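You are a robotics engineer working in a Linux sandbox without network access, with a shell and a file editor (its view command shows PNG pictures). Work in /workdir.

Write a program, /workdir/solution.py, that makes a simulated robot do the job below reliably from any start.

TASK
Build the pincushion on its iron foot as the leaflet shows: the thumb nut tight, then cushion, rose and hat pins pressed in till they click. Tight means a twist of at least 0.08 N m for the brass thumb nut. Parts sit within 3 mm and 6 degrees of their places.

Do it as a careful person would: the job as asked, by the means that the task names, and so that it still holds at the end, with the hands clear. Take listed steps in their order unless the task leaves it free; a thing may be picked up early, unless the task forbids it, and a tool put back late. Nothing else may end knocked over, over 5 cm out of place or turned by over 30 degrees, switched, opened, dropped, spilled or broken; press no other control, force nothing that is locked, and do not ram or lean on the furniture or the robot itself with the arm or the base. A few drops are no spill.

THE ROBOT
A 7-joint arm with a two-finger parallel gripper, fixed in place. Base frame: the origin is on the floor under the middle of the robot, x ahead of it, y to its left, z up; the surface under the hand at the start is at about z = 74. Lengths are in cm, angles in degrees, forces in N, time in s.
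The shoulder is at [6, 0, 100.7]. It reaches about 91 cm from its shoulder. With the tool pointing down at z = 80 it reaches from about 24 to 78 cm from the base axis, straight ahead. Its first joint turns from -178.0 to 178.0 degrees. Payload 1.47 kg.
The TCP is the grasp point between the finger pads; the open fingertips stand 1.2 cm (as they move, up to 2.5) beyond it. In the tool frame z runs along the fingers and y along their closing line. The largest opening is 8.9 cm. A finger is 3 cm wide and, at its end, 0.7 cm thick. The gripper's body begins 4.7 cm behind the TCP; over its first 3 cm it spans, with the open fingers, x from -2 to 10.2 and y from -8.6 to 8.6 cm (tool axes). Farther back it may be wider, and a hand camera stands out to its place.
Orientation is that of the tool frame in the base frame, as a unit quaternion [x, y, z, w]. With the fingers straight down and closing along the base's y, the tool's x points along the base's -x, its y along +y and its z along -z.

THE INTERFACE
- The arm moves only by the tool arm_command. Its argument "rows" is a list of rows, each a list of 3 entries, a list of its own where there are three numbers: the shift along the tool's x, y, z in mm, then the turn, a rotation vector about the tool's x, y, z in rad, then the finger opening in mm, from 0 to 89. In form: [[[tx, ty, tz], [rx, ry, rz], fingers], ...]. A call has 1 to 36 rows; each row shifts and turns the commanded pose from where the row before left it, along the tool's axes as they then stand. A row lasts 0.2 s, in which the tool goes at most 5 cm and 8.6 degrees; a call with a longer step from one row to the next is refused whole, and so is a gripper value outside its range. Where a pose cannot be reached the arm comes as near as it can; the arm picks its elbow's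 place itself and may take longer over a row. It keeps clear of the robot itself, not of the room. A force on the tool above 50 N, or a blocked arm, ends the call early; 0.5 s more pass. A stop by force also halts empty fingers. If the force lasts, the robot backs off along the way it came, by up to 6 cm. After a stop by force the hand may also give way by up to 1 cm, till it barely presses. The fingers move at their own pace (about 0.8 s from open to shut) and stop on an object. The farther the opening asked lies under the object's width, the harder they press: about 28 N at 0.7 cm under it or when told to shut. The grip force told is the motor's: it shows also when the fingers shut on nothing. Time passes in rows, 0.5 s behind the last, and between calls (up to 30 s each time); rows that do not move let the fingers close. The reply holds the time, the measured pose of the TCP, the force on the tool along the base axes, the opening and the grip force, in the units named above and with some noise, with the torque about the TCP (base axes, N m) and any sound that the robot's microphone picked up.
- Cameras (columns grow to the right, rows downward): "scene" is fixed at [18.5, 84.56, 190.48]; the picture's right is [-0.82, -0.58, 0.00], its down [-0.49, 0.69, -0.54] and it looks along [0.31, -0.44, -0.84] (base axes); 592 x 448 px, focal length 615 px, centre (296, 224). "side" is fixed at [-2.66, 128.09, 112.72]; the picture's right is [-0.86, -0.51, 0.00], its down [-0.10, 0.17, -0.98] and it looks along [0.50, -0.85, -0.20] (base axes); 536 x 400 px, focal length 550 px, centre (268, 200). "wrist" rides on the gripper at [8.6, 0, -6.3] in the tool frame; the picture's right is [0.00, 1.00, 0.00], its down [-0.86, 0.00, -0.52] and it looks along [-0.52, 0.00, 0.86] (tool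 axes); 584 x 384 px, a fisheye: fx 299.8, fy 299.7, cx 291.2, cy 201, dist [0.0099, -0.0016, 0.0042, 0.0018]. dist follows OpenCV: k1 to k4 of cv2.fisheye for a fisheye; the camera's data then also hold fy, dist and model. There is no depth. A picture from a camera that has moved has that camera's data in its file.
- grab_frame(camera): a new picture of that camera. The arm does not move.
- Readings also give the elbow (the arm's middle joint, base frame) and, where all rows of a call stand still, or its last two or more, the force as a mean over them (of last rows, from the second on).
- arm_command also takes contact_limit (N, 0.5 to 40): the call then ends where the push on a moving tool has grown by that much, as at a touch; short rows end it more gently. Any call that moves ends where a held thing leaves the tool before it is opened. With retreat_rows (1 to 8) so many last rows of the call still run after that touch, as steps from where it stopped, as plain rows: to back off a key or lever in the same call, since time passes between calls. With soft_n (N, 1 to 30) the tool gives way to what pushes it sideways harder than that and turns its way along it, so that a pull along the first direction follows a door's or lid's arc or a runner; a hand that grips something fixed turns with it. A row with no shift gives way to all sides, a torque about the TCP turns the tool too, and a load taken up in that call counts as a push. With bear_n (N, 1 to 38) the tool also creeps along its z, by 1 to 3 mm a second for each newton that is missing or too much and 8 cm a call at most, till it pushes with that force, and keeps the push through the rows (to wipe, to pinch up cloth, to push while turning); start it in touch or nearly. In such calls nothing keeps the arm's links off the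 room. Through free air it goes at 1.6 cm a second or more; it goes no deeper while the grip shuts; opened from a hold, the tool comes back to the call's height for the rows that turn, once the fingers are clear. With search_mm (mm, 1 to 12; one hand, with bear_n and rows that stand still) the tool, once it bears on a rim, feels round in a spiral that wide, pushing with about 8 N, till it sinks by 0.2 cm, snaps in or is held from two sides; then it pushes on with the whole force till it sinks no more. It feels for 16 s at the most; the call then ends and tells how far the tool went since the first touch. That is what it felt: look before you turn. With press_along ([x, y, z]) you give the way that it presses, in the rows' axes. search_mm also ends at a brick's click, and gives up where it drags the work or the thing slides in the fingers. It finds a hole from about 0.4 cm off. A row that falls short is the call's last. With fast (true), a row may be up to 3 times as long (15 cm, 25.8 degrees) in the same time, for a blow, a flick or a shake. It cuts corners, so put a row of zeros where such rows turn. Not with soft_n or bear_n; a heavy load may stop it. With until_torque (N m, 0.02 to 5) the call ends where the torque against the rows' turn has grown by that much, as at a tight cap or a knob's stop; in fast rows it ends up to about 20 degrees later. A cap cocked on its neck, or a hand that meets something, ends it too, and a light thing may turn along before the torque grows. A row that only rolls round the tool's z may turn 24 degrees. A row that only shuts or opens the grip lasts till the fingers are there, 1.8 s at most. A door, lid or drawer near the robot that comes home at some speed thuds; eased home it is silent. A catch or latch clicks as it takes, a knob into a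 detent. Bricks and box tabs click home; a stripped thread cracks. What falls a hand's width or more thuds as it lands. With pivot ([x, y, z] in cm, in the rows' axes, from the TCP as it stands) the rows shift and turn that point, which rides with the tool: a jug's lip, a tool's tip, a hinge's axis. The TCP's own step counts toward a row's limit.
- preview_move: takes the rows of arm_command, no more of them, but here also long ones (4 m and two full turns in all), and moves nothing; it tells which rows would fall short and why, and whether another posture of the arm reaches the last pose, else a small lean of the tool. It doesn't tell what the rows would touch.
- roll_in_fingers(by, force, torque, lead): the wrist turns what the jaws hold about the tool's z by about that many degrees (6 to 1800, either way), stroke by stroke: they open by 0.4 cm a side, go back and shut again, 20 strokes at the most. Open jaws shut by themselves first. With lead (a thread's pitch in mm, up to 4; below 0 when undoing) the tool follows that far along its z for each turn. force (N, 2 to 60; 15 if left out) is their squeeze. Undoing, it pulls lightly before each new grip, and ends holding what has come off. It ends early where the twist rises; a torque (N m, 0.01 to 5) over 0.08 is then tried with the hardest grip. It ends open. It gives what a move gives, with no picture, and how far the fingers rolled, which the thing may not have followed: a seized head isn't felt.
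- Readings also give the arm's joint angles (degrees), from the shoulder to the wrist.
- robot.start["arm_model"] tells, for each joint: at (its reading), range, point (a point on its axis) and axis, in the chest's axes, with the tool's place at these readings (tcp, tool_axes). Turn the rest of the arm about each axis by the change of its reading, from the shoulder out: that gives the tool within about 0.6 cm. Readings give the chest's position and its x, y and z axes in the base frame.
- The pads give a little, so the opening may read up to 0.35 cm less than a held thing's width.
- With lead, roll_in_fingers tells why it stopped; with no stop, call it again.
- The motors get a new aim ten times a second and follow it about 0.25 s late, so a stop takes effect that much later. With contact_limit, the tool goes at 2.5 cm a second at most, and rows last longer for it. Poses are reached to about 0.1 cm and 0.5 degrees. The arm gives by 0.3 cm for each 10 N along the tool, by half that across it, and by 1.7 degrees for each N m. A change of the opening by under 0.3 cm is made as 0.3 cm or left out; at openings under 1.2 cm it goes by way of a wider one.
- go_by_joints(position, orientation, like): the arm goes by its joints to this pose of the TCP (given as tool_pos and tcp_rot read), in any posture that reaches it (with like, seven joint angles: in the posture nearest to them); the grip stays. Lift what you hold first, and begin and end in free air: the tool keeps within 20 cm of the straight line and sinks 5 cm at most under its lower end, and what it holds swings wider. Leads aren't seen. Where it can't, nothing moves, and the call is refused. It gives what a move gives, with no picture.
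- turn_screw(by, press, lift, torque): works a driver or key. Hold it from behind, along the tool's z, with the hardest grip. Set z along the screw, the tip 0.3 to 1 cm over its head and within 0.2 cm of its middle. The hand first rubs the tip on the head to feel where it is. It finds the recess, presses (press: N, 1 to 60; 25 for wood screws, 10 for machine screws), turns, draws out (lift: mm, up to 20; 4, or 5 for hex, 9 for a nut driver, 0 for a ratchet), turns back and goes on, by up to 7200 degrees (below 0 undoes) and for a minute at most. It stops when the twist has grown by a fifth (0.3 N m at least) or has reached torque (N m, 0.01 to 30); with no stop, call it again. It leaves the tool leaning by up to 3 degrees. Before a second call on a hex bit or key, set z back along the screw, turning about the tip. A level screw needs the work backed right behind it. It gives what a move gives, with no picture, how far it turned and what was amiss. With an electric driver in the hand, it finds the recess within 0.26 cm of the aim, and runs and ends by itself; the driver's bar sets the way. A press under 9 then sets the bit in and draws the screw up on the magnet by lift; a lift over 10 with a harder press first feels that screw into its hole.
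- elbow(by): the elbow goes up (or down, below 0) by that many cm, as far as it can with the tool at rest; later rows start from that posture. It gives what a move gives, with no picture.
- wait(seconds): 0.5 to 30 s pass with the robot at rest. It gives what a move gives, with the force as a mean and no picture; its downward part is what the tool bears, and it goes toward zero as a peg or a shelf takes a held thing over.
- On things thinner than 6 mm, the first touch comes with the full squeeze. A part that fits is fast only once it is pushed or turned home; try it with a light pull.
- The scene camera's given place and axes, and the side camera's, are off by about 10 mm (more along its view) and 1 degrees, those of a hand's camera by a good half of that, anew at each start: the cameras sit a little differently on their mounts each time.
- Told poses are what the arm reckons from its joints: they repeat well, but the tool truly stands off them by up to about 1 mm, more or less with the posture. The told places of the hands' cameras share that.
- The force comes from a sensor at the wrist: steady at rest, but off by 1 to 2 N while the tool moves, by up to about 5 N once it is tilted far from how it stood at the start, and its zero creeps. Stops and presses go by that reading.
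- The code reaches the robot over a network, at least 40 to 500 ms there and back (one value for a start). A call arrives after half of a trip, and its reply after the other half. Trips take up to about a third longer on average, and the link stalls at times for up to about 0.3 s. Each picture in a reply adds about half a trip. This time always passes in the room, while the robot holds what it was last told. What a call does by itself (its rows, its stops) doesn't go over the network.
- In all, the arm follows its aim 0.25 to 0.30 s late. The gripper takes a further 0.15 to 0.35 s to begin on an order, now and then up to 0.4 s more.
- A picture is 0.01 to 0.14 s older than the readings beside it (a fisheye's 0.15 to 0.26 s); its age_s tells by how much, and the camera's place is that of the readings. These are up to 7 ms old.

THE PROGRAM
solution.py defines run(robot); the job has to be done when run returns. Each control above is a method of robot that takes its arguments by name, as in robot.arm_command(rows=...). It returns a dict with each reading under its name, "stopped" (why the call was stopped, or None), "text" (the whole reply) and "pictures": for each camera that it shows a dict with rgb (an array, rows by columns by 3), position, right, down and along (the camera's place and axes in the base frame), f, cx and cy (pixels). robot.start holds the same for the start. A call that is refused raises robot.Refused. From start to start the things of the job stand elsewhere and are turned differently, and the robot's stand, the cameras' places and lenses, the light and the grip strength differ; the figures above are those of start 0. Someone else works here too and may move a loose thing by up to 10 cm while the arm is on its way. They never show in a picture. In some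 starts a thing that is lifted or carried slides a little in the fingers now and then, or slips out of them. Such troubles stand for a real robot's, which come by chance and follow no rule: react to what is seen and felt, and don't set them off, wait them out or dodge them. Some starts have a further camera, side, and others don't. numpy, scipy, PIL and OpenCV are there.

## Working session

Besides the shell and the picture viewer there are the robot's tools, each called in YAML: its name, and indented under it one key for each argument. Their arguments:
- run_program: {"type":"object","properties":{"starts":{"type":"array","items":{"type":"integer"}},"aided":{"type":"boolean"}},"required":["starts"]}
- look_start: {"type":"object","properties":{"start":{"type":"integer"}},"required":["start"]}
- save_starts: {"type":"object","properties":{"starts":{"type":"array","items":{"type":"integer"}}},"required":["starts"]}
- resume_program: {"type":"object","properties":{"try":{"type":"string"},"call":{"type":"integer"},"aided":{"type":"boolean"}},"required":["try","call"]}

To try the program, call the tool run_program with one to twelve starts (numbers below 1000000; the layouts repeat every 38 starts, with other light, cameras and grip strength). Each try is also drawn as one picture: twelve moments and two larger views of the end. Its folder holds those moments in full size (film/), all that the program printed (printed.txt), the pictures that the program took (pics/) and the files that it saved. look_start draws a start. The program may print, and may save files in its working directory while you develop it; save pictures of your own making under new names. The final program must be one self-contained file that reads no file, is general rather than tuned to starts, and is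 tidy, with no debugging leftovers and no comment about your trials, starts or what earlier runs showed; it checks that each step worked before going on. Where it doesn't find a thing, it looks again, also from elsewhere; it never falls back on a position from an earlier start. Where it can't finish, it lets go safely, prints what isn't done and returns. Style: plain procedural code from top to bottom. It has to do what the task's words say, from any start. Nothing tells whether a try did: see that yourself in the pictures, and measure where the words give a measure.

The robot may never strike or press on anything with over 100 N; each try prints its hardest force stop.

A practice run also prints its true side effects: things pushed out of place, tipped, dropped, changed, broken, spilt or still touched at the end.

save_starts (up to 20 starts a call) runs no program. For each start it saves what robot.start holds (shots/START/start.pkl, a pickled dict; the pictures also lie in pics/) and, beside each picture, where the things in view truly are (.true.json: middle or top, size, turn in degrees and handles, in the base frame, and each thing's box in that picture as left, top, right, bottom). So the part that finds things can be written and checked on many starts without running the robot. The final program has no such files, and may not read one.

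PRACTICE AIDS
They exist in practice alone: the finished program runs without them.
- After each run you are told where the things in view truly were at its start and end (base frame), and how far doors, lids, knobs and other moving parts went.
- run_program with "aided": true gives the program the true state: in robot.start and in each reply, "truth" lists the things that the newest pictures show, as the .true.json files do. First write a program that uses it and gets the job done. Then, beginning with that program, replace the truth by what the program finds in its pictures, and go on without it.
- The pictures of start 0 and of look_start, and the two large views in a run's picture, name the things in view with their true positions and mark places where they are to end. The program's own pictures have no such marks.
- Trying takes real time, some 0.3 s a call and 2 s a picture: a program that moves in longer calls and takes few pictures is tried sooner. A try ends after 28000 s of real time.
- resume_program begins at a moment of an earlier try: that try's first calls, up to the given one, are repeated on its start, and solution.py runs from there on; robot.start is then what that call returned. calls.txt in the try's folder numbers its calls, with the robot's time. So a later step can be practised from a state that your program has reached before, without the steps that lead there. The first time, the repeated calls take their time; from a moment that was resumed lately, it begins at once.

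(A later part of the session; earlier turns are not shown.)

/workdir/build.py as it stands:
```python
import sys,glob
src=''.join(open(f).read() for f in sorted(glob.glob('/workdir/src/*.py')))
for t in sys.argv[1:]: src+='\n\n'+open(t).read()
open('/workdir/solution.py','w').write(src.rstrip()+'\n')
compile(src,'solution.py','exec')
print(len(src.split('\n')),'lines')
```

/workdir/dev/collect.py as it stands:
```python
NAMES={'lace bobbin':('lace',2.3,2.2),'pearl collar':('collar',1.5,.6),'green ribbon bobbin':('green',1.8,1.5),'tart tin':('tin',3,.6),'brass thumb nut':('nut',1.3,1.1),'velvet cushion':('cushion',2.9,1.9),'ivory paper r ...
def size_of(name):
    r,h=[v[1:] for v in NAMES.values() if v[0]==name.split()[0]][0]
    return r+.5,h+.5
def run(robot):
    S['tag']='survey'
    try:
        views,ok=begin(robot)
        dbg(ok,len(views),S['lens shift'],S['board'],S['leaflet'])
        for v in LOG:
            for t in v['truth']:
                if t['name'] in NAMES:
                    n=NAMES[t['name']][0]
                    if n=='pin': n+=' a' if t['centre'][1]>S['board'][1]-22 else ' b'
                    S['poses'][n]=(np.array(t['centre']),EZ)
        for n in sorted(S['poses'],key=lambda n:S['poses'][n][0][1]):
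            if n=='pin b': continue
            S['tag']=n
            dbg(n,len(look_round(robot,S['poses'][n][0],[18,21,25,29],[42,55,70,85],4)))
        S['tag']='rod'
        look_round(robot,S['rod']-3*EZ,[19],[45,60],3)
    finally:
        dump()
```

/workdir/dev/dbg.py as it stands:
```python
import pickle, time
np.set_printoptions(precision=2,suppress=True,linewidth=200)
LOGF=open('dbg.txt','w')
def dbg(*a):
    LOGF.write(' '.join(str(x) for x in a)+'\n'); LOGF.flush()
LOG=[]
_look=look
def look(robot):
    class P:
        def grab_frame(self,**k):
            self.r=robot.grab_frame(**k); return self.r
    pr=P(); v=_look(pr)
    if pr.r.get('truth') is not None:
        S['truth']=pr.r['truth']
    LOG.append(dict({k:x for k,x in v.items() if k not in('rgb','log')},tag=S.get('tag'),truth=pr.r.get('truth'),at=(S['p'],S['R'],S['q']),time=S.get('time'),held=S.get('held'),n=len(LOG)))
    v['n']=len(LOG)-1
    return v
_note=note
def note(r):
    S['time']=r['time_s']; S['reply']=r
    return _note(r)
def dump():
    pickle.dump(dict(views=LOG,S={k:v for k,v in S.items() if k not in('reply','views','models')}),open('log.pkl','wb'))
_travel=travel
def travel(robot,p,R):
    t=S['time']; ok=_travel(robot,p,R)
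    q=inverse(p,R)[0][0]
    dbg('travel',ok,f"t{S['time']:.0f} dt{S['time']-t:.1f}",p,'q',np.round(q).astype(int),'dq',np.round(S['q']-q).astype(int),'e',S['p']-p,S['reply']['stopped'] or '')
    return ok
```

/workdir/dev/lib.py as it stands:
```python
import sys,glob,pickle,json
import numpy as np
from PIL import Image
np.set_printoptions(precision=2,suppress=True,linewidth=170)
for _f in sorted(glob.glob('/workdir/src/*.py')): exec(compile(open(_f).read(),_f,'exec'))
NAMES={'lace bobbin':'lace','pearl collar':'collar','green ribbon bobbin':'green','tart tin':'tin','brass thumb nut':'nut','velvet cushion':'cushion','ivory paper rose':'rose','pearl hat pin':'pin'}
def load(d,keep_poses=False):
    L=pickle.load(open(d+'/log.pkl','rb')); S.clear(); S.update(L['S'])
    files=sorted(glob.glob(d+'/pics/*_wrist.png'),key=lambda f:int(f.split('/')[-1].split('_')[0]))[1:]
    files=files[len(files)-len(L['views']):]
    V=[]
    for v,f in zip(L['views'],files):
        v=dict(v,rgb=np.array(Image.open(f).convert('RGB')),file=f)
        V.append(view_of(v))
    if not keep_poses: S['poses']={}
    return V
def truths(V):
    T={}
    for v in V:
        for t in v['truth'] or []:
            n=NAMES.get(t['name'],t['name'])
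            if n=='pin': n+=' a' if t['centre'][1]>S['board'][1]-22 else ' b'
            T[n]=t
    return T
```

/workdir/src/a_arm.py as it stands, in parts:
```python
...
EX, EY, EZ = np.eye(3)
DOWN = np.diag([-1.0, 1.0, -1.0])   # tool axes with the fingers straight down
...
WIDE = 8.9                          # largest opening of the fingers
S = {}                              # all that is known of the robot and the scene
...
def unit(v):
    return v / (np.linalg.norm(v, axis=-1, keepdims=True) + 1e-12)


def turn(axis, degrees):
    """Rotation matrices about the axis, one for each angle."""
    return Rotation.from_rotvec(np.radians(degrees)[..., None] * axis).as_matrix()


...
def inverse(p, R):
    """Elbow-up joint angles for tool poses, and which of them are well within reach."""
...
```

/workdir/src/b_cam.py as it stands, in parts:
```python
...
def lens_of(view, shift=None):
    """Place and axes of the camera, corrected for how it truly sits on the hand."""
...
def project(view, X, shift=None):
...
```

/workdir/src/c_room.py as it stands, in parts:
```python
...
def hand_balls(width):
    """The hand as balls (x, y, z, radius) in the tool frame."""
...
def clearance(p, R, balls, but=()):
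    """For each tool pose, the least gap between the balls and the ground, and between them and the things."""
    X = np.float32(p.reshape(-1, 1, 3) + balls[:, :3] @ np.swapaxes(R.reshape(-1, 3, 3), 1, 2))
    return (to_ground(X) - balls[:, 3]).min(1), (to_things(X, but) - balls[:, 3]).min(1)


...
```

run_program:
  starts: [40,41,42,47,49,50,53,54,58,60,72,74]
  aided: true

```text
start 40: the program ran to its end; ended at 211 s after 89 calls; force stops 0; side effects: none; picture: runs/013_start40/film.png
truly, at the start (base frame, cm): lace bobbin middle [68.4, 20.0, 77.3], turned -105.0 degrees; pearl collar middle [68.5, 33.3, 75.7], turned -13.0 degrees; green ribbon bobbin middle [60.1, 26.8, 76.6], turned -112.0 degrees; tart tin middle [70.6, -5.8, 75.7], turned 17.0 degrees; brass thumb nut middle [75.5, -14.2, 75.0], turned 64.0 degrees; velvet cushion middle [61.5, -24.7, 75.9], turned -62.0 degrees; ivory paper rose middle [50.5, 32.5, 76.2], turned 38.0 degrees; pearl hat pin middle [54.0, -11.5, 78.4], turned -90.0 degrees; pearl hat pin middle [54.0, -16.3, 78.4], turned -90.0 degrees; iron foot middle [59.5, 8.0, 81.7], turned -90.0 degrees; lilac project board middle [59.5, 8.0, 75.3], turned -90.0 degrees
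truly, at the end (base frame, cm): lace bobbin middle [68.4, 20.0, 77.3], turned -105.0 degrees; pearl collar middle [68.5, 33.3, 75.7], turned -13.0 degrees; green ribbon bobbin middle [60.1, 26.8, 76.6], turned -112.0 degrees; tart tin middle [70.6, -5.8, 75.7], turned 17.0 degrees; brass thumb nut middle [75.5, -14.2, 75.0], turned 64.0 degrees; velvet cushion middle [66.2, -28.3, 75.9], turned -62.0 degrees; ivory paper rose middle [50.5, 32.5, 76.2], turned 38.0 degrees; pearl hat pin middle [54.0, -11.5, 78.4], turned -90.0 degrees; pearl hat pin middle [54.0, -16.3, 78.4], turned -90.0 degrees; iron foot middle [59.5, 8.0, 81.7], turned -90.0 degrees; lilac project board middle [59.5, 8.0, 75.3], turned -90.0 degrees; pincushion leaflet middle [86.0, 8.0, 87.3], turned -90.0 degrees

start 41: the program ran to its end; ended at 235 s after 89 calls; force stops 0; side effects: none; picture: runs/013_start41/film.png
truly, at the start (base frame, cm): lace bobbin middle [53.8, 29.4, 77.3], turned 131.0 degrees; pearl collar middle [69.6, 30.9, 75.7], turned -76.0 degrees; green ribbon bobbin middle [58.7, 47.8, 76.0], turned 169.0 degrees; tart tin middle [65.5, 6.0, 75.7], turned -90.0 degrees; brass thumb nut middle [65.1, 0.4, 76.1], turned -170.0 degrees; velvet cushion middle [71.7, -9.5, 76.7], turned -79.0 degrees; ivory paper rose middle [47.0, 18.1, 76.2], turned 56.0 degrees; pearl hat pin middle [54.0, -1.5, 78.4], turned -90.0 degrees; pearl hat pin middle [54.0, -6.3, 78.4], turned -90.0 degrees; iron foot middle [59.5, 18.0, 81.7], turned -90.0 degrees
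truly, at the end (base frame, cm): lace bobbin middle [53.8, 29.4, 77.3], turned 131.0 degrees; pearl collar middle [69.6, 30.9, 75.7], turned -76.0 degrees; green ribbon bobbin middle [58.7, 47.8, 76.0], turned 169.0 degrees; tart tin middle [65.5, 6.0, 75.7], turned -90.0 degrees; brass thumb nut middle [65.1, 0.4, 76.1], turned -170.0 degrees; velvet cushion middle [71.7, -9.5, 76.7], turned -79.0 degrees; ivory paper rose middle [47.0, 18.1, 76.2], turned 56.0 degrees; pearl hat pin middle [54.0, -1.5, 78.4], turned -90.0 degrees; pearl hat pin middle [54.0, -6.3, 78.4], turned -90.0 degrees; iron foot middle [59.5, 18.0, 81.7], turned -90.0 degrees; lilac project board middle [59.5, 18.0, 75.3], turned -90.0 degrees; pincushion leaflet middle [85.8, 18.7, 87.3], turned -90.0 degrees

start 42: the program ran to its end; ended at 246 s after 89 calls; force stops 0; side effects: none; picture: runs/013_start42/film.png
truly, at the start (base frame, cm): lace bobbin middle [61.6, 42.5, 76.9], turned -155.0 degrees; pearl collar middle [67.9, 37.3, 75.7], turned -37.0 degrees; green ribbon bobbin middle [60.8, 32.3, 76.6], turned 11.0 degrees; tart tin middle [68.7, -2.5, 75.7], turned 86.0 degrees; brass thumb nut middle [76.8, -5.1, 76.1], turned 114.0 degrees; velvet cushion middle [72.9, -16.5, 76.6], turned -132.0 degrees; ivory paper rose middle [54.2, 27.1, 76.2], turned 90.0 degrees; pearl hat pin middle [59.0, -6.5, 78.4], turned -90.0 degrees; pearl hat pin middle [59.0, -11.3, 78.4], turned -90.0 degrees; iron foot middle [64.5, 13.0, 81.7], turned -90.0 degrees; lilac project board middle [64.5, 13.0, 75.3], turned -90.0 degrees
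truly, at the end (base frame, cm): lace bobbin middle [61.6, 42.5, 76.9], turned -155.0 degrees; pearl collar middle [67.9, 37.3, 75.7], turned -37.0 degrees; green ribbon bobbin middle [59.6, 26.8, 76.6], turned 11.0 degrees; tart tin middle [68.7, -2.5, 75.7], turned 86.0 degrees; brass thumb nut middle [76.8, -5.1, 76.1], turned 114.0 degrees; velvet cushion middle [72.9, -16.5, 76.6], turned -132.0 degrees; ivory paper rose middle [54.2, 27.1, 76.2], turned 90.0 degrees; pearl hat pin middle [59.0, -6.5, 78.4], turned -90.0 degrees; pearl hat pin middle [59.0, -11.3, 78.4], turned -90.0 degrees; iron foot middle [64.5, 13.0, 81.7], turned -90.0 degrees; lilac project board middle [64.5, 13.0, 75.3], turned -90.0 degrees; pincushion leaflet middle [90.6, 12.6, 87.3], turned -90.0 degrees

start 47: the program ran to its end; ended at 202 s after 89 calls; force stops 0; side effects: none; picture: runs/013_start47/film.png
truly, at the start (base frame, cm): lace bobbin middle [74.4, 4.3, 77.0], turned 153.0 degrees; pearl collar middle [69.7, -7.4, 75.7], turned 111.0 degrees; green ribbon bobbin middle [56.7, 12.2, 76.6], turned 74.0 degrees; tart tin middle [68.0, -15.7, 75.7], turned 106.0 degrees; brass thumb nut middle [69.4, -23.0, 76.1], turned 83.0 degrees; velvet cushion middle [54.5, -14.0, 77.0], turned -90.0 degrees; ivory paper rose middle [45.8, 17.2, 74.9], turned 37.0 degrees; pearl hat pin middle [54.0, -21.5, 78.4], turned -90.0 degrees; pearl hat pin middle [54.0, -26.3, 78.4], turned -90.0 degrees; iron foot middle [59.5, -2.0, 81.7], turned -90.0 degrees; lilac project board middle [59.5, -2.0, 75.3], turned -90.0 degrees
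truly, at the end (base frame, cm): lace bobbin middle [74.4, 4.3, 77.0], turned 153.0 degrees; pearl collar middle [69.7, -7.4, 75.7], turned 111.0 degrees; green ribbon bobbin middle [56.7, 12.2, 76.6], turned 74.0 degrees; tart tin middle [68.0, -15.7, 75.7], turned 106.0 degrees; brass thumb nut middle [69.4, -23.0, 76.1], turned 83.0 degrees; velvet cushion middle [54.5, -14.0, 77.0], turned -90.0 degrees; ivory paper rose middle [45.8, 17.2, 74.9], turned 37.0 degrees; pearl hat pin middle [54.0, -21.5, 78.4], turned -90.0 degrees; pearl hat pin middle [54.0, -26.3, 78.4], turned -90.0 degrees; iron foot middle [59.5, -2.0, 81.7], turned -90.0 degrees; lilac project board middle [59.5, -2.0, 75.3], turned -90.0 degrees; pincushion leaflet middle [86.0, -2.0, 87.3], turned -90.0 degrees

start 49: the program ran to its end; ended at 201 s after 89 calls; force stops 0; side effects: none; picture: runs/013_start49/film.png
truly, at the start (base frame, cm): lace bobbin middle [73.2, 8.2, 77.3], turned 168.0 degrees; pearl collar middle [61.4, 27.9, 75.7], turned -15.0 degrees; green ribbon bobbin middle [62.6, 39.7, 75.7], turned 9.0 degrees; tart tin middle [70.5, -4.0, 75.7], turned -90.0 degrees; brass thumb nut middle [70.5, -12.5, 76.1], turned -90.0 degrees; velvet cushion middle [54.1, -2.5, 77.0], turned -156.0 degrees; ivory paper rose middle [56.6, 19.9, 76.2], turned -26.0 degrees; pearl hat pin middle [59.0, -11.5, 78.4], turned -90.0 degrees; pearl hat pin middle [59.0, -16.3, 78.4], turned -90.0 degrees; iron foot middle [64.5, 8.0, 81.7], turned -90.0 degrees; lilac project board middle [64.5, 8.0, 75.3], turned -90.0 degrees
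truly, at the end (base frame, cm): lace bobbin middle [73.2, 8.2, 77.3], turned 168.0 degrees; pearl collar middle [61.4, 27.9, 75.7], turned -15.0 degrees; green ribbon bobbin middle [62.6, 39.7, 75.7], turned 9.0 degrees; tart tin middle [70.5, -4.0, 75.7], turned -90.0 degrees; brass thumb nut middle [70.5, -12.5, 76.1], turned -90.0 degrees; velvet cushion middle [54.1, -2.5, 77.0], turned -156.0 degrees; ivory paper rose middle [56.6, 19.9, 76.2], turned -26.0 degrees; pearl hat pin middle [59.0, -11.5, 78.4], turned -90.0 degrees; pearl hat pin middle [59.0, -16.3, 78.4], turned -90.0 degrees; iron foot middle [64.5, 8.0, 81.7], turned -90.0 degrees; lilac project board middle [64.5, 8.0, 75.3], turned -90.0 degrees; pincushion leaflet middle [90.8, 5.6, 87.3], turned -90.0 degrees

start 50: the program ran to its end; ended at 217 s after 89 calls; force stops 0; side effects: none; picture: runs/013_start50/film.png
truly, at the start (base frame, cm): lace bobbin middle [69.0, 37.4, 77.3], turned 37.0 degrees; pearl collar middle [67.5, 19.8, 75.7], turned 89.0 degrees; green ribbon bobbin middle [73.5, 17.1, 76.1], turned 96.0 degrees; tart tin middle [66.5, 1.9, 75.7], turned -132.0 degrees; brass thumb nut middle [64.4, -5.8, 76.1], turned 86.0 degrees; velvet cushion middle [46.1, 1.9, 76.8], turned 34.0 degrees; ivory paper rose middle [51.5, 17.8, 76.2], turned -70.0 degrees; pearl hat pin middle [54.0, -6.5, 78.4], turned -90.0 degrees; pearl hat pin middle [54.0, -11.3, 78.4], turned -90.0 degrees; iron foot middle [59.5, 13.0, 81.7], turned -90.0 degrees; lilac project board middle [59.5, 13.0, 75.3], turned -90.0 degrees; pincushion leaflet middle [86.0, 13.0, 87.3], turned -90.0 degrees
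truly, at the end (base frame, cm): lace bobbin middle [69.0, 37.4, 77.3], turned 37.0 degrees; pearl collar middle [67.5, 19.8, 75.7], turned 89.0 degrees; green ribbon bobbin middle [73.5, 17.1, 76.1], turned 96.0 degrees; tart tin middle [66.5, 1.9, 75.7], turned -132.0 degrees; brass thumb nut middle [64.4, -5.8, 76.1], turned 86.0 degrees; velvet cushion middle [46.1, 1.9, 76.8], turned 34.0 degrees; ivory paper rose middle [51.5, 17.8, 76.2], turned -70.0 degrees; pearl hat pin middle [54.0, -6.5, 78.4], turned -90.0 degrees; pearl hat pin middle [54.0, -11.3, 78.4], turned -90.0 degrees; iron foot middle [59.5, 13.0, 81.7], turned -90.0 degrees; lilac project board middle [59.5, 13.0, 75.3], turned -90.0 degrees; pincushion leaflet middle [86.0, 13.0, 87.3], turned -90.0 degrees

start 53: the program ran to its end; ended at 238 s after 89 calls; force stops 0; side effects: none; picture: runs/013_start53/film.png
truly, at the start (base frame, cm): lace bobbin middle [66.0, 18.0, 77.3], turned -96.0 degrees; pearl collar middle [72.8, 11.9, 75.2], turned -125.0 degrees; green ribbon bobbin middle [71.5, 4.8, 76.6], turned -89.0 degrees; tart tin middle [65.5, -14.0, 75.7], turned -90.0 degrees; brass thumb nut middle [64.3, -20.3, 76.1], turned -166.0 degrees; velvet cushion middle [55.4, -13.2, 77.0], turned 73.0 degrees; ivory paper rose middle [50.4, 1.3, 76.2], turned -164.0 degrees; pearl hat pin middle [54.0, -21.5, 78.4], turned -90.0 degrees; pearl hat pin middle [54.0, -26.3, 78.4], turned -90.0 degrees; iron foot middle [59.5, -2.0, 81.7], turned -90.0 degrees; lilac project board middle [59.5, -2.0, 75.3], turned -90.0 degrees
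truly, at the end (base frame, cm): lace bobbin middle [66.0, 18.0, 77.3], turned -96.0 degrees; pearl collar middle [72.8, 11.9, 75.2], turned -125.0 degrees; green ribbon bobbin middle [71.5, 4.8, 76.6], turned -89.0 degrees; tart tin middle [65.5, -14.0, 75.7], turned -90.0 degrees; brass thumb nut middle [64.3, -20.3, 76.1], turned -166.0 degrees; velvet cushion middle [55.4, -13.2, 77.0], turned 73.0 degrees; ivory paper rose middle [50.4, 1.3, 76.2], turned -164.0 degrees; pearl hat pin middle [54.0, -21.5, 78.4], turned -90.0 degrees; pearl hat pin middle [54.0, -26.3, 78.4], turned -90.0 degrees; iron foot middle [59.5, -2.0, 81.7], turned -90.0 degrees; lilac project board middle [59.5, -2.0, 75.3], turned -90.0 degrees; pincushion leaflet middle [86.0, -2.0, 87.3], turned -90.0 degrees

start 54: the program ran to its end; ended at 220 s after 89 calls; force stops 0; side effects: none; picture: runs/013_start54/film.png
truly, at the start (base frame, cm): lace bobbin middle [53.3, 50.3, 77.3], turned -101.0 degrees; pearl collar middle [53.2, 14.3, 75.7], turned 156.0 degrees; green ribbon bobbin middle [64.5, 49.3, 76.6], turned 171.0 degrees; tart tin middle [65.8, 9.1, 75.7], turned 171.0 degrees; brass thumb nut middle [73.1, 5.7, 75.2], turned -36.0 degrees; velvet cushion middle [65.7, -2.4, 77.0], turned 142.0 degrees; ivory paper rose middle [45.0, 37.0, 75.0], turned -111.0 degrees; pearl hat pin middle [54.0, 3.5, 78.4], turned -90.0 degrees; pearl hat pin middle [54.0, -1.3, 78.4], turned -90.0 degrees; iron foot middle [59.5, 23.0, 81.7], turned -90.0 degrees; lilac project board middle [59.5, 23.0, 75.3], turned -90.0 degrees
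truly, at the end (base frame, cm): lace bobbin middle [53.3, 50.3, 77.3], turned -101.0 degrees; pearl collar middle [53.2, 14.3, 75.7], turned 156.0 degrees; green ribbon bobbin middle [64.5, 49.3, 76.6], turned 171.0 degrees; tart tin middle [65.8, 9.1, 75.7], turned 171.0 degrees; brass thumb nut middle [73.1, 5.7, 75.2], turned -36.0 degrees; velvet cushion middle [65.7, -2.4, 77.0], turned 142.0 degrees; ivory paper rose middle [45.0, 37.0, 75.0], turned -111.0 degrees; pearl hat pin middle [54.0, 3.5, 78.4], turned -90.0 degrees; pearl hat pin middle [54.0, -1.3, 78.4], turned -90.0 degrees; iron foot middle [59.5, 23.0, 81.7], turned -90.0 degrees; lilac project board middle [59.5, 23.0, 75.3], turned -90.0 degrees; pincushion leaflet middle [85.5, 23.2, 87.3], turned -92.0 degrees

start 58: the program ran to its end; ended at 200 s after 89 calls; force stops 0; side effects: none; picture: runs/013_start58/film.png
truly, at the start (base frame, cm): lace bobbin middle [60.1, 35.2, 77.3], turned 6.0 degrees; pearl collar middle [68.9, 19.6, 75.7], turned 131.0 degrees; green ribbon bobbin middle [65.0, 26.4, 76.6], turned 157.0 degrees; tart tin middle [65.5, 6.0, 75.7], turned -90.0 degrees; brass thumb nut middle [73.6, 6.2, 75.2], turned 91.0 degrees; velvet cushion middle [61.1, -4.8, 77.0], turned -160.0 degrees; ivory paper rose middle [48.4, 33.5, 76.2], turned -25.0 degrees; pearl hat pin middle [54.0, -1.5, 78.4], turned -90.0 degrees; pearl hat pin middle [54.0, -6.3, 78.4], turned -90.0 degrees
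truly, at the end (base frame, cm): lace bobbin middle [60.1, 35.2, 77.3], turned 6.0 degrees; pearl collar middle [68.9, 19.6, 75.7], turned 131.0 degrees; green ribbon bobbin middle [65.0, 26.4, 76.6], turned 157.0 degrees; tart tin middle [65.5, 6.0, 75.7], turned -90.0 degrees; brass thumb nut middle [73.6, 6.2, 75.2], turned 91.0 degrees; velvet cushion middle [61.1, -4.8, 77.0], turned -160.0 degrees; ivory paper rose middle [48.4, 33.5, 76.2], turned -25.0 degrees; pearl hat pin middle [54.0, -1.5, 78.4], turned -90.0 degrees; pearl hat pin middle [54.0, -6.3, 78.4], turned -90.0 degrees; iron foot middle [59.5, 18.0, 81.7], turned -90.0 degrees; lilac project board middle [59.5, 18.0, 75.3], turned -90.0 degrees; pincushion leaflet middle [86.0, 18.0, 87.3], turned -90.0 degrees

start 60: the program ran to its end; ended at 226 s after 89 calls; force stops 0; side effects: none; picture: runs/013_start60/film.png
truly, at the start (base frame, cm): lace bobbin middle [68.9, 21.1, 77.3], turned 125.0 degrees; pearl collar middle [55.4, 23.1, 75.7], turned 123.0 degrees; green ribbon bobbin middle [68.5, -0.1, 76.6], turned 95.0 degrees; tart tin middle [70.9, -15.4, 75.7], turned 12.0 degrees; brass thumb nut middle [75.5, -21.9, 75.0], turned 62.0 degrees; velvet cushion middle [61.6, -19.6, 77.0], turned 107.0 degrees; ivory paper rose middle [42.4, 14.3, 75.1], turned -96.0 degrees; pearl hat pin middle [54.0, -21.5, 78.4], turned -90.0 degrees; pearl hat pin middle [54.0, -26.3, 78.4], turned -90.0 degrees; iron foot middle [59.5, -2.0, 81.7], turned -90.0 degrees; lilac project board middle [59.5, -2.0, 75.3], turned -90.0 degrees
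truly, at the end (base frame, cm): lace bobbin middle [68.9, 21.1, 77.3], turned 125.0 degrees; pearl collar middle [55.4, 23.1, 75.7], turned 123.0 degrees; green ribbon bobbin middle [68.5, -0.1, 76.6], turned 95.0 degrees; tart tin middle [70.9, -15.4, 75.7], turned 12.0 degrees; brass thumb nut middle [75.5, -21.9, 75.0], turned 62.0 degrees; velvet cushion middle [61.6, -19.6, 77.0], turned 107.0 degrees; ivory paper rose middle [42.4, 14.3, 75.1], turned -96.0 degrees; pearl hat pin middle [54.0, -21.5, 78.4], turned -90.0 degrees; pearl hat pin middle [54.0, -26.3, 78.4], turned -90.0 degrees; iron foot middle [59.5, -2.0, 81.7], turned -90.0 degrees; lilac project board middle [59.5, -2.0, 75.3], turned -90.0 degrees; pincushion leaflet middle [86.6, -2.1, 87.3], turned -90.0 degrees

start 72: the program ran to its end; ended at 213 s after 89 calls; force stops 0; side effects: none; picture: runs/013_start72/film.png
truly, at the start (base frame, cm): lace bobbin middle [64.6, 39.2, 77.3], turned 92.0 degrees; pearl collar middle [55.0, 44.0, 75.7], turned 136.0 degrees; green ribbon bobbin middle [70.6, 30.4, 76.6], turned -57.0 degrees; tart tin middle [65.5, 6.0, 75.7], turned -90.0 degrees; brass thumb nut middle [67.4, -0.7, 76.1], turned -40.0 degrees; velvet cushion middle [45.9, 7.2, 76.7], turned 179.0 degrees; ivory paper rose middle [42.5, 14.3, 75.0], turned -40.0 degrees; pearl hat pin middle [54.0, -1.5, 78.4], turned -90.0 degrees; pearl hat pin middle [54.0, -6.3, 78.4], turned -90.0 degrees; cream t-shirt middle [59.3, -44.1, 77.2], its own corners (two of the hem, then the upper outer ends) [[51.4, -44.5, 74.1], [58.6, -43.7, 74.1], [64.2, -53.9, 74.1], [53.8, -36.4, 74.1]], the middle of its top edge [67.7, -46.3, 74.5], 21% lying open
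truly, at the end (base frame, cm): lace bobbin middle [64.6, 39.2, 77.3], turned 92.0 degrees; pearl collar middle [55.0, 44.0, 75.7], turned 136.0 degrees; green ribbon bobbin middle [70.6, 30.4, 76.6], turned -57.0 degrees; tart tin middle [65.5, 6.0, 75.7], turned -90.0 degrees; brass thumb nut middle [67.4, -0.7, 76.1], turned -40.0 degrees; velvet cushion middle [45.9, 7.2, 76.7], turned 179.0 degrees; ivory paper rose middle [42.5, 14.3, 75.0], turned -40.0 degrees; pearl hat pin middle [54.0, -1.5, 78.4], turned -90.0 degrees; pearl hat pin middle [54.0, -6.3, 78.4], turned -90.0 degrees; iron foot middle [59.5, 18.0, 81.7], turned -90.0 degrees; lilac project board middle [59.5, 18.0, 75.3], turned -90.0 degrees; pincushion leaflet middle [85.5, 15.2, 87.3], turned -91.0 degrees

start 74: the program ran to its end; ended at 216 s after 89 calls; force stops 0; side effects: none; picture: runs/013_start74/film.png
truly, at the start (base frame, cm): lace bobbin middle [76.5, 6.2, 77.3], turned 98.0 degrees; pearl collar middle [72.3, 29.7, 75.7], turned -86.0 degrees; green ribbon bobbin middle [67.0, 39.7, 75.7], turned -173.0 degrees; tart tin middle [75.5, -5.1, 75.7], turned 28.0 degrees; brass thumb nut middle [78.1, -11.9, 75.2], turned 71.0 degrees; velvet cushion middle [55.2, -3.2, 77.0], turned -137.0 degrees; ivory paper rose middle [53.4, 12.5, 76.2], turned -172.0 degrees; pearl hat pin middle [59.0, -11.5, 78.4], turned -90.0 degrees; pearl hat pin middle [59.0, -16.3, 78.4], turned -90.0 degrees; iron foot middle [64.5, 8.0, 81.7], turned -90.0 degrees; lilac project board middle [64.5, 8.0, 75.3], turned -90.0 degrees
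truly, at the end (base frame, cm): lace bobbin middle [76.5, 6.2, 77.3], turned 98.0 degrees; pearl collar middle [72.3, 29.7, 75.7], turned -86.0 degrees; green ribbon bobbin middle [67.0, 39.7, 75.7], turned -173.0 degrees; tart tin middle [75.5, -5.1, 75.7], turned 28.0 degrees; brass thumb nut middle [78.1, -11.9, 75.2], turned 71.0 degrees; velvet cushion middle [55.2, -3.2, 77.0], turned -137.0 degrees; ivory paper rose middle [53.4, 12.5, 76.2], turned -172.0 degrees; pearl hat pin middle [59.0, -11.5, 78.4], turned -90.0 degrees; pearl hat pin middle [59.0, -16.3, 78.4], turned -90.0 degrees; iron foot middle [64.5, 8.0, 81.7], turned -90.0 degrees; lilac project board middle [64.5, 8.0, 75.3], turned -90.0 degrees; pincushion leaflet middle [91.0, 8.0, 87.3], turned -90.0 degrees
```

```bash
cd /workdir; for d in runs/013_*; do grep -E '^(True|False)' $d/dbg.txt; grep -c 'travel False' $d/dbg.txt; done | paste - -; cat >> dev/lib.py <<'E'
def crop_frame(v,c,up=EZ):
    place,_=lens_of(v); d=unit(c-place); r=unit(np.cross(d,up)); u=np.cross(r,d)
    return place,d,r,u,np.linalg.norm(c-place)
def crop(v,c,half,n=240,up=EZ,gain=True):
    place,d,r,u,D=crop_frame(v,c,up)
    g=(np.arange(n)+.5-n/2)/n*2*half
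    X=c+g[None,:,None]*r-g[:,None,None]*u
    im=cv2.remap(v['rgb'],np.float32(project(v,X)),None,cv2.INTER_CUBIC)
    if gain: im=np.clip(im*(235/np.percentile(im,99.5)),0,255).astype(np.uint8)
    return np.ascontiguousarray(im)
def to_crop(v,c,half,X,n=240,up=EZ):
    place,d,r,u,D=crop_frame(v,c,up); Y=X-place; s=D/(Y@d)
    return np.stack([(Y@r)*s,-(Y@u)*s],-1)/(2*half)*n+n/2-.5
def sheet(ims,cols,out='/tmp/a.png'):
    ims=list(ims)+[np.zeros_like(ims[0])]*(-len(ims)%cols)
    Image.fromarray(np.vstack([np.hstack(ims[i:i+cols]) for i in range(0,len(ims),cols)])).save(out)
def vtruth(v,name):
    return truths([v]).get(name)
E
cat > /tmp/t.py <<'E'
exec(open('/workdir/dev/lib.py').read())
rows=[('lace',3.4,['012_start43','013_start47']),('green',2.7,['013_start49','013_start50']),('collar',2,['013_start53','013_start58']),('tin',3.6,['013_start58','013_start74']),('nut',2,['013_start58','013_start74']),('nut',2,['013_start40','013_start49']),('cushion',4,['013_start50','013_start41']),('pin a',4,['013_start50','013_start41'])]
ims=[]
for n,h,ds in rows:
    for d in ds:
        V=load('runs/'+d)
        for v in [v for v in V if v['tag']==n][:4]:
            ims.append(crop(v,np.array(vtruth(v,n)['centre']),h))
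sheet(ims,8)
E
python3 /tmp/t.py
```

```text
True 9 [-0.27  0.06  0.21  0.01 -0.01 -0.01] [59.36  8.   75.09] [75.9   8.02 74.  ]	0
True 9 [ 1.07 -0.37  0.12 -0.   -0.   -0.01] [59.6 17.9 75.1] [75.93 18.48 74.  ]	0
True 9 [-0.06  0.27 -0.4  -0.   -0.   -0.  ] [64.54 13.08 75.1 ] [80.66 12.72 74.  ]	0
True 9 [ 0.28 -0.35 -0.23 -0.01  0.   -0.  ] [59.66 -1.99 75.1 ] [76.25 -1.92 74.  ]	0
True 9 [-0.36 -0.48 -0.2   0.    0.    0.  ] [64.53  8.05 75.09] [80.92  5.59 74.  ]	0
True 9 [ 0.26  0.14 -0.82 -0.01 -0.   -0.  ] [59.64 13.03 75.1 ] [76.17 13.03 74.  ]	0
True 9 [ 0.02 -0.12 -0.2   0.   -0.01 -0.02] [59.41 -1.85 75.1 ] [75.91 -1.91 74.  ]	0
True 9 [ 0.06 -0.15  0.34  0.    0.   -0.  ] [59.6  22.98 75.09] [75.66 23.4  74.  ]	0
True 9 [ 0.75 -0.2   1.62 -0.   -0.01 -0.01] [59.56 18.03 75.1 ] [76.09 18.04 74.  ]	0
True 9 [-0.06 -0.07  1.29 -0.   -0.    0.  ] [59.63 -1.93 75.1 ] [76.78 -1.98 74.  ]	0
True 9 [ 0.69 -0.12  0.04 -0.01  0.   -0.  ] [59.5  17.94 75.09] [75.57 15.44 74.  ]	0
True 9 [ 0.01 -0.4   0.16  0.   -0.01  0.  ] [64.53  7.98 75.1 ] [81.07  7.97 74.  ]	0
```

View /tmp/a.png

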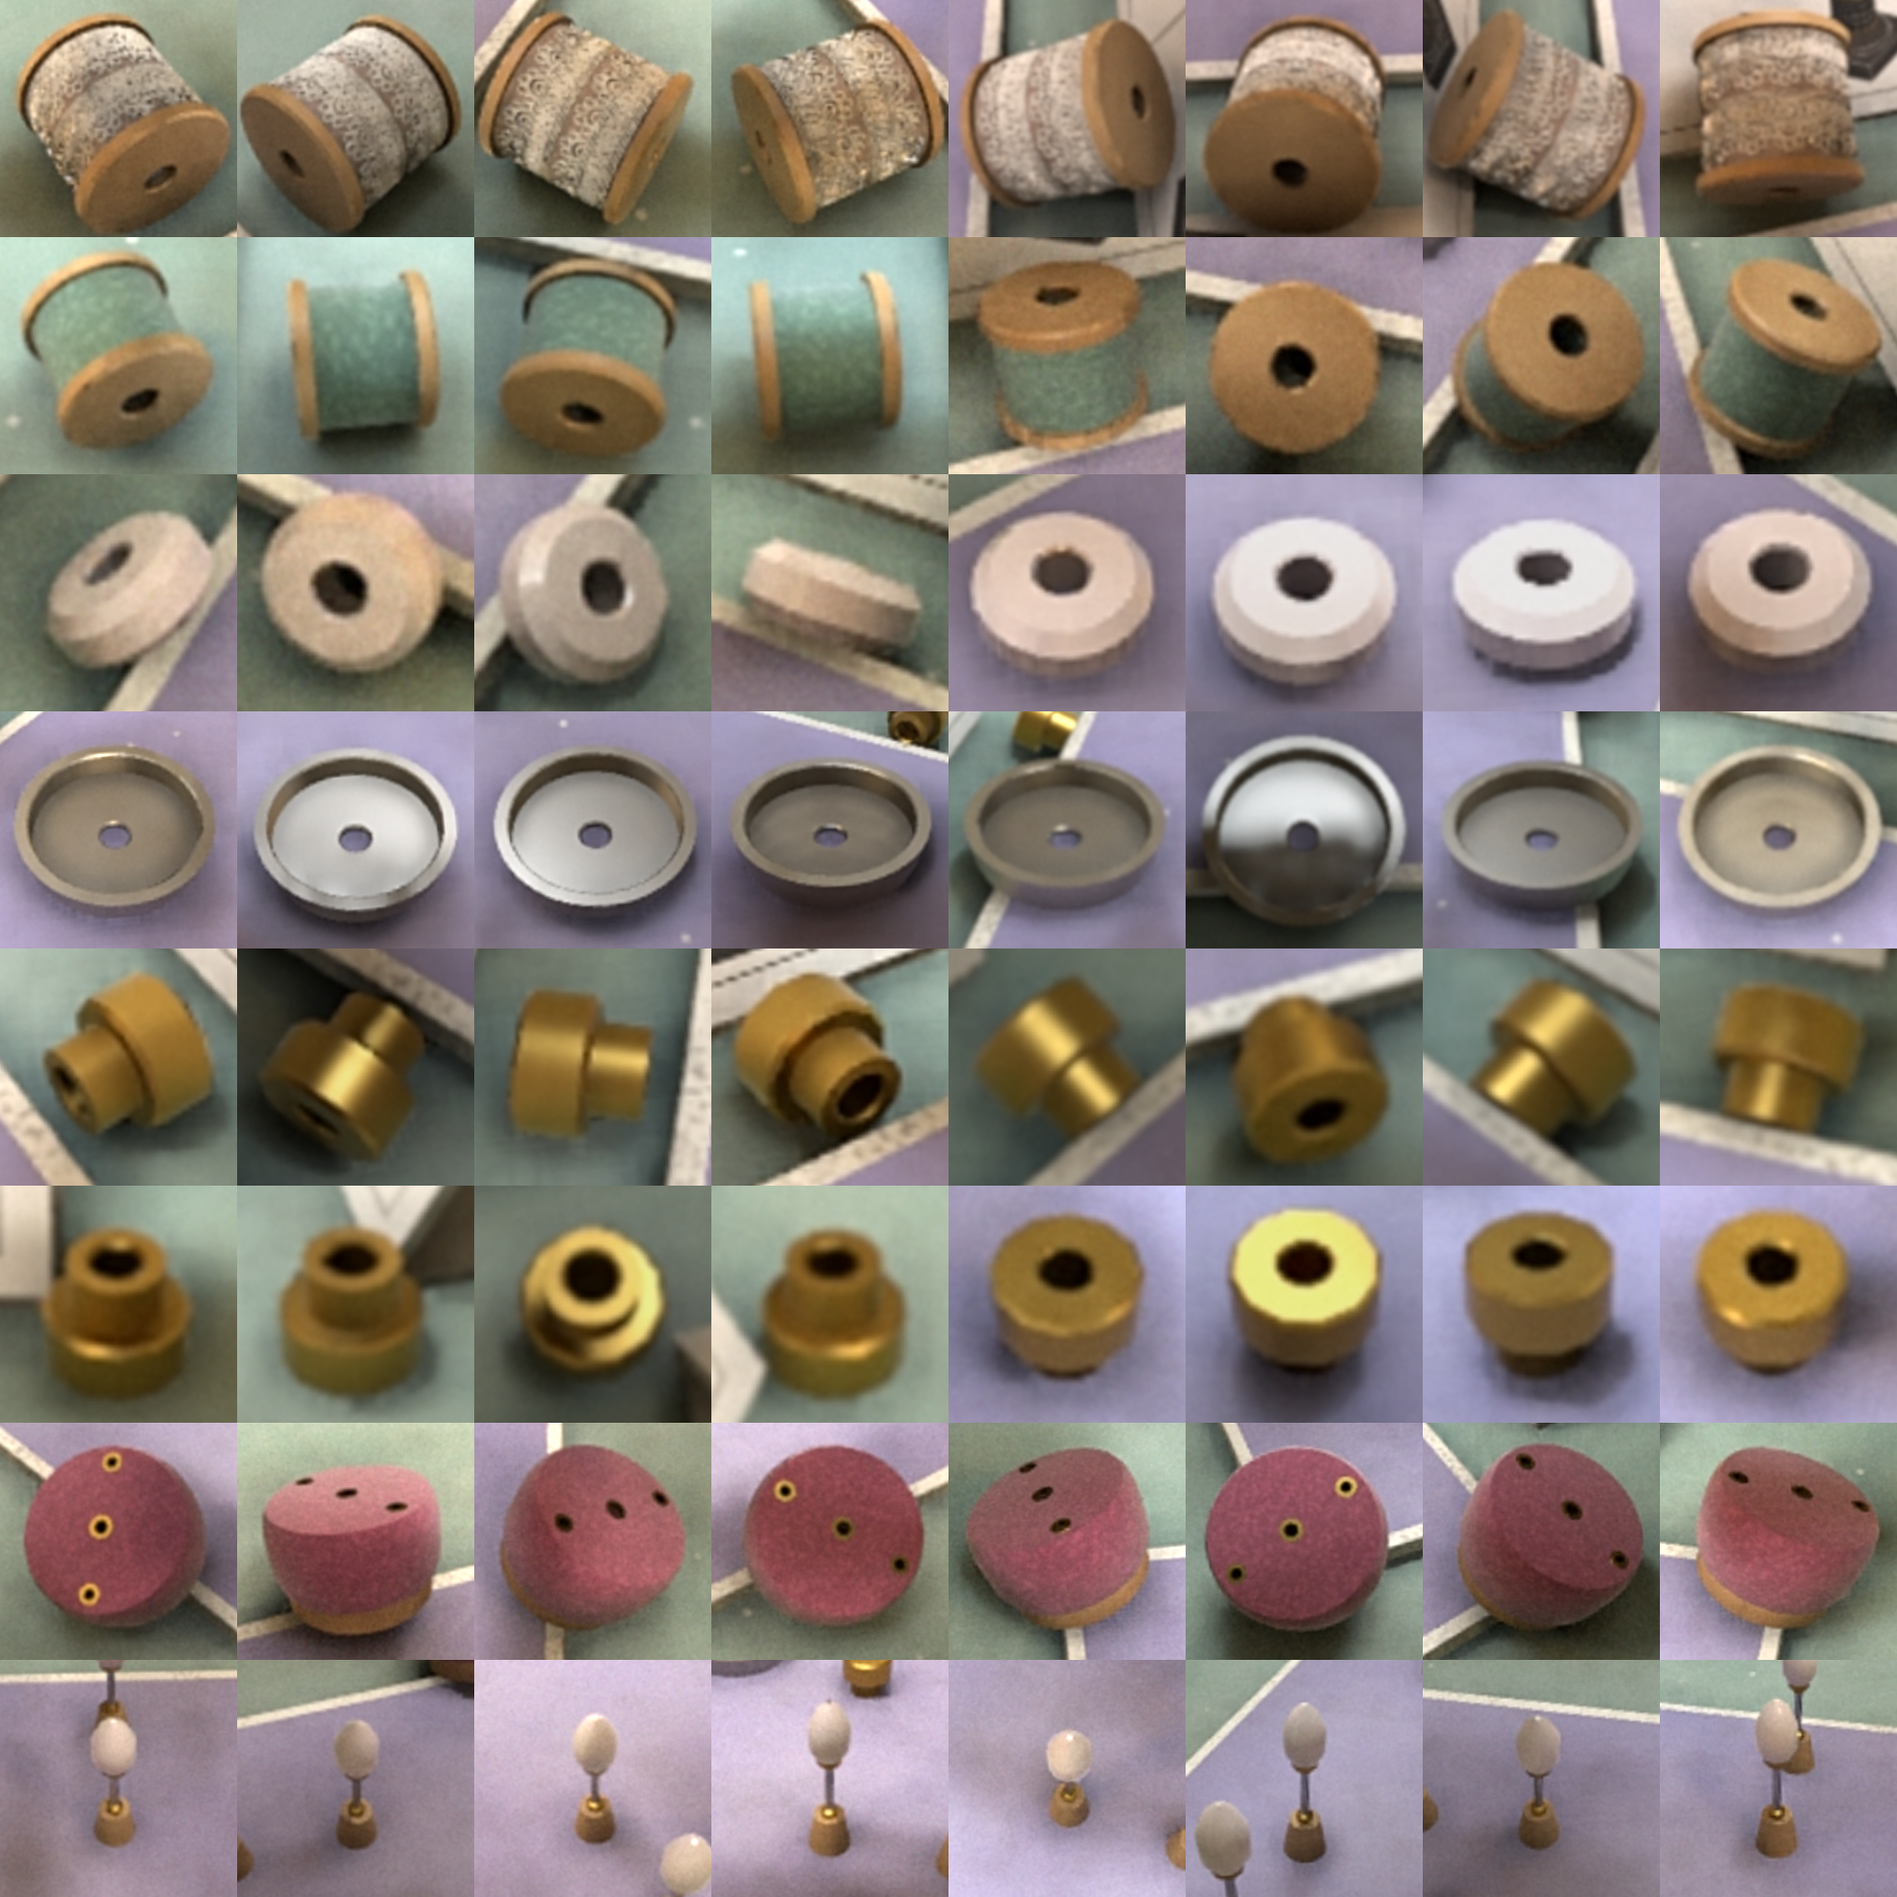

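```bash
cd /workdir; cat > /tmp/t.py <<'E'
exec(open('/workdir/dev/lib.py').read())
ims=[]
for d in ['013_start42','013_start49','013_start50','013_start53','013_start58','013_start41','012_start43','013_start47','013_start54','013_start72']:
    V=load('runs/'+d)
    for v in [v for v in V if v['tag']=='rose'][:4]:
        ims.append(crop(v,np.array(vtruth(v,'rose')['centre']),2.2))
sheet(ims,8)
E
python3 /tmp/t.py
```

```text
(no output)
```

View /tmp/a.png

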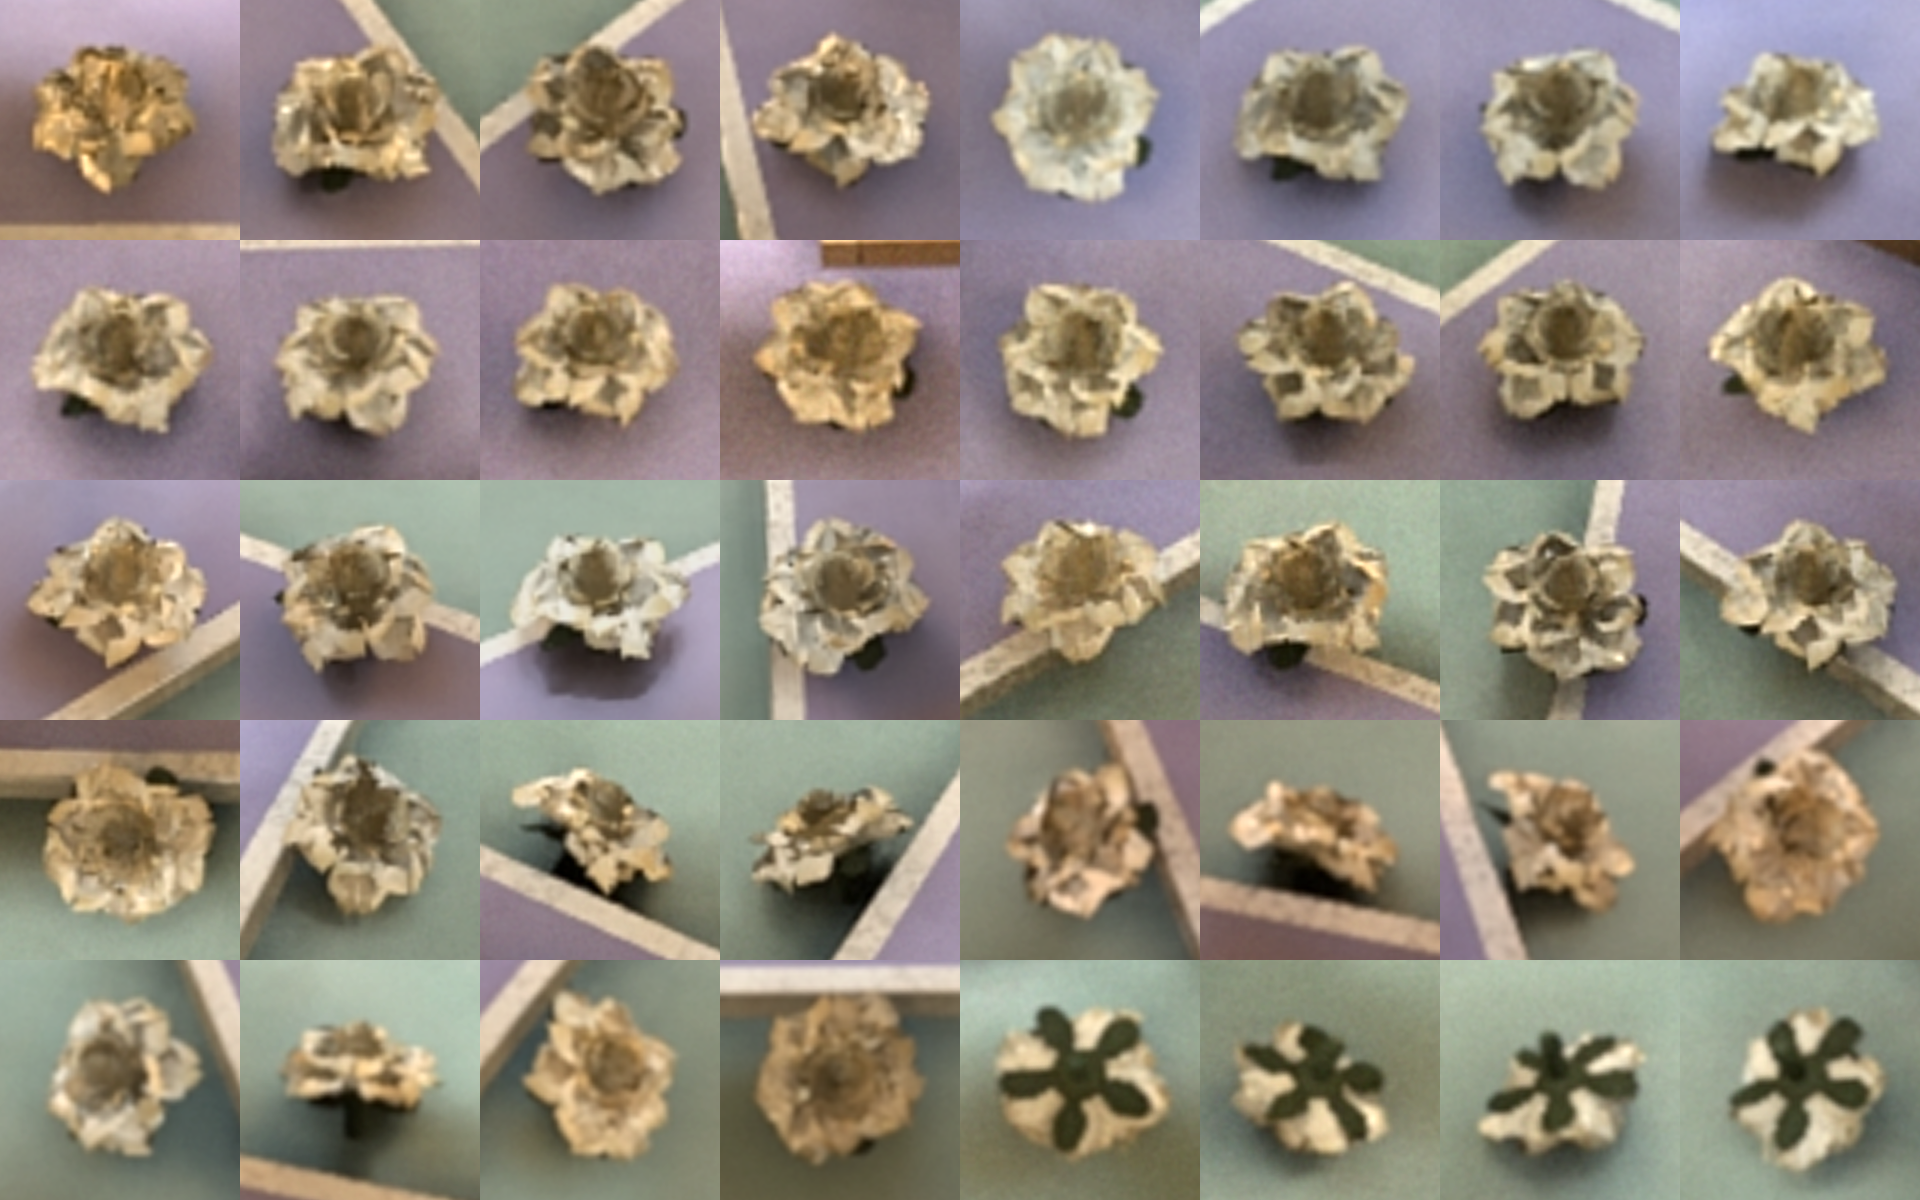

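```bash
cd /workdir; python3 - <<'E'
s=open('/workdir/dev/collect.py').read()
s=s[:s.index("        for n in sorted(")]+'''        def ring(n,c,els,step,dist):
            S['tag']=n; k=0
            for el,dip in els:
                P=[]
                for b in np.arange(0,360,step)+k*step/3:
                  for d in dist:
                    R=turn(EZ,b)@turn(EY,el-59.+dip)@DOWN
                    lk=R@S['lens axes']@turn(EX,-dip)[:,2]
                    p=c-d*lk-R@S['lens place']
                    q,ok=inverse(p,R)
                    if ok[0] and min(clearance(p,R,hand_balls(WIDE)))[0]>.9: P.append((q[0,6],p,R)); break
                P.sort(key=lambda x:x[0]*(-1)**k); k+=1
                for _,p,R in P:
                    if travel(robot,p,R): look(robot)
        ring('rose',S['poses']['rose'][0],[(12,32),(22,30),(35,20),(60,0),(85,0)],30,[14,16,18,21,24])
        for n in ('green','collar','tin','nut','cushion','pin a'):
            ring(n,S['poses'][n][0],[(15,30)],60,[16,18,21,24])
        ring('rod',S['rod']-2*EZ,[(15,10)],90,[15,18,21])
    finally:
        dump()
'''
open('/workdir/dev/collect2.py','w').write(s)
E
python3 build.py dev/dbg.py dev/collect2.py
```

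```text
532 lines
```

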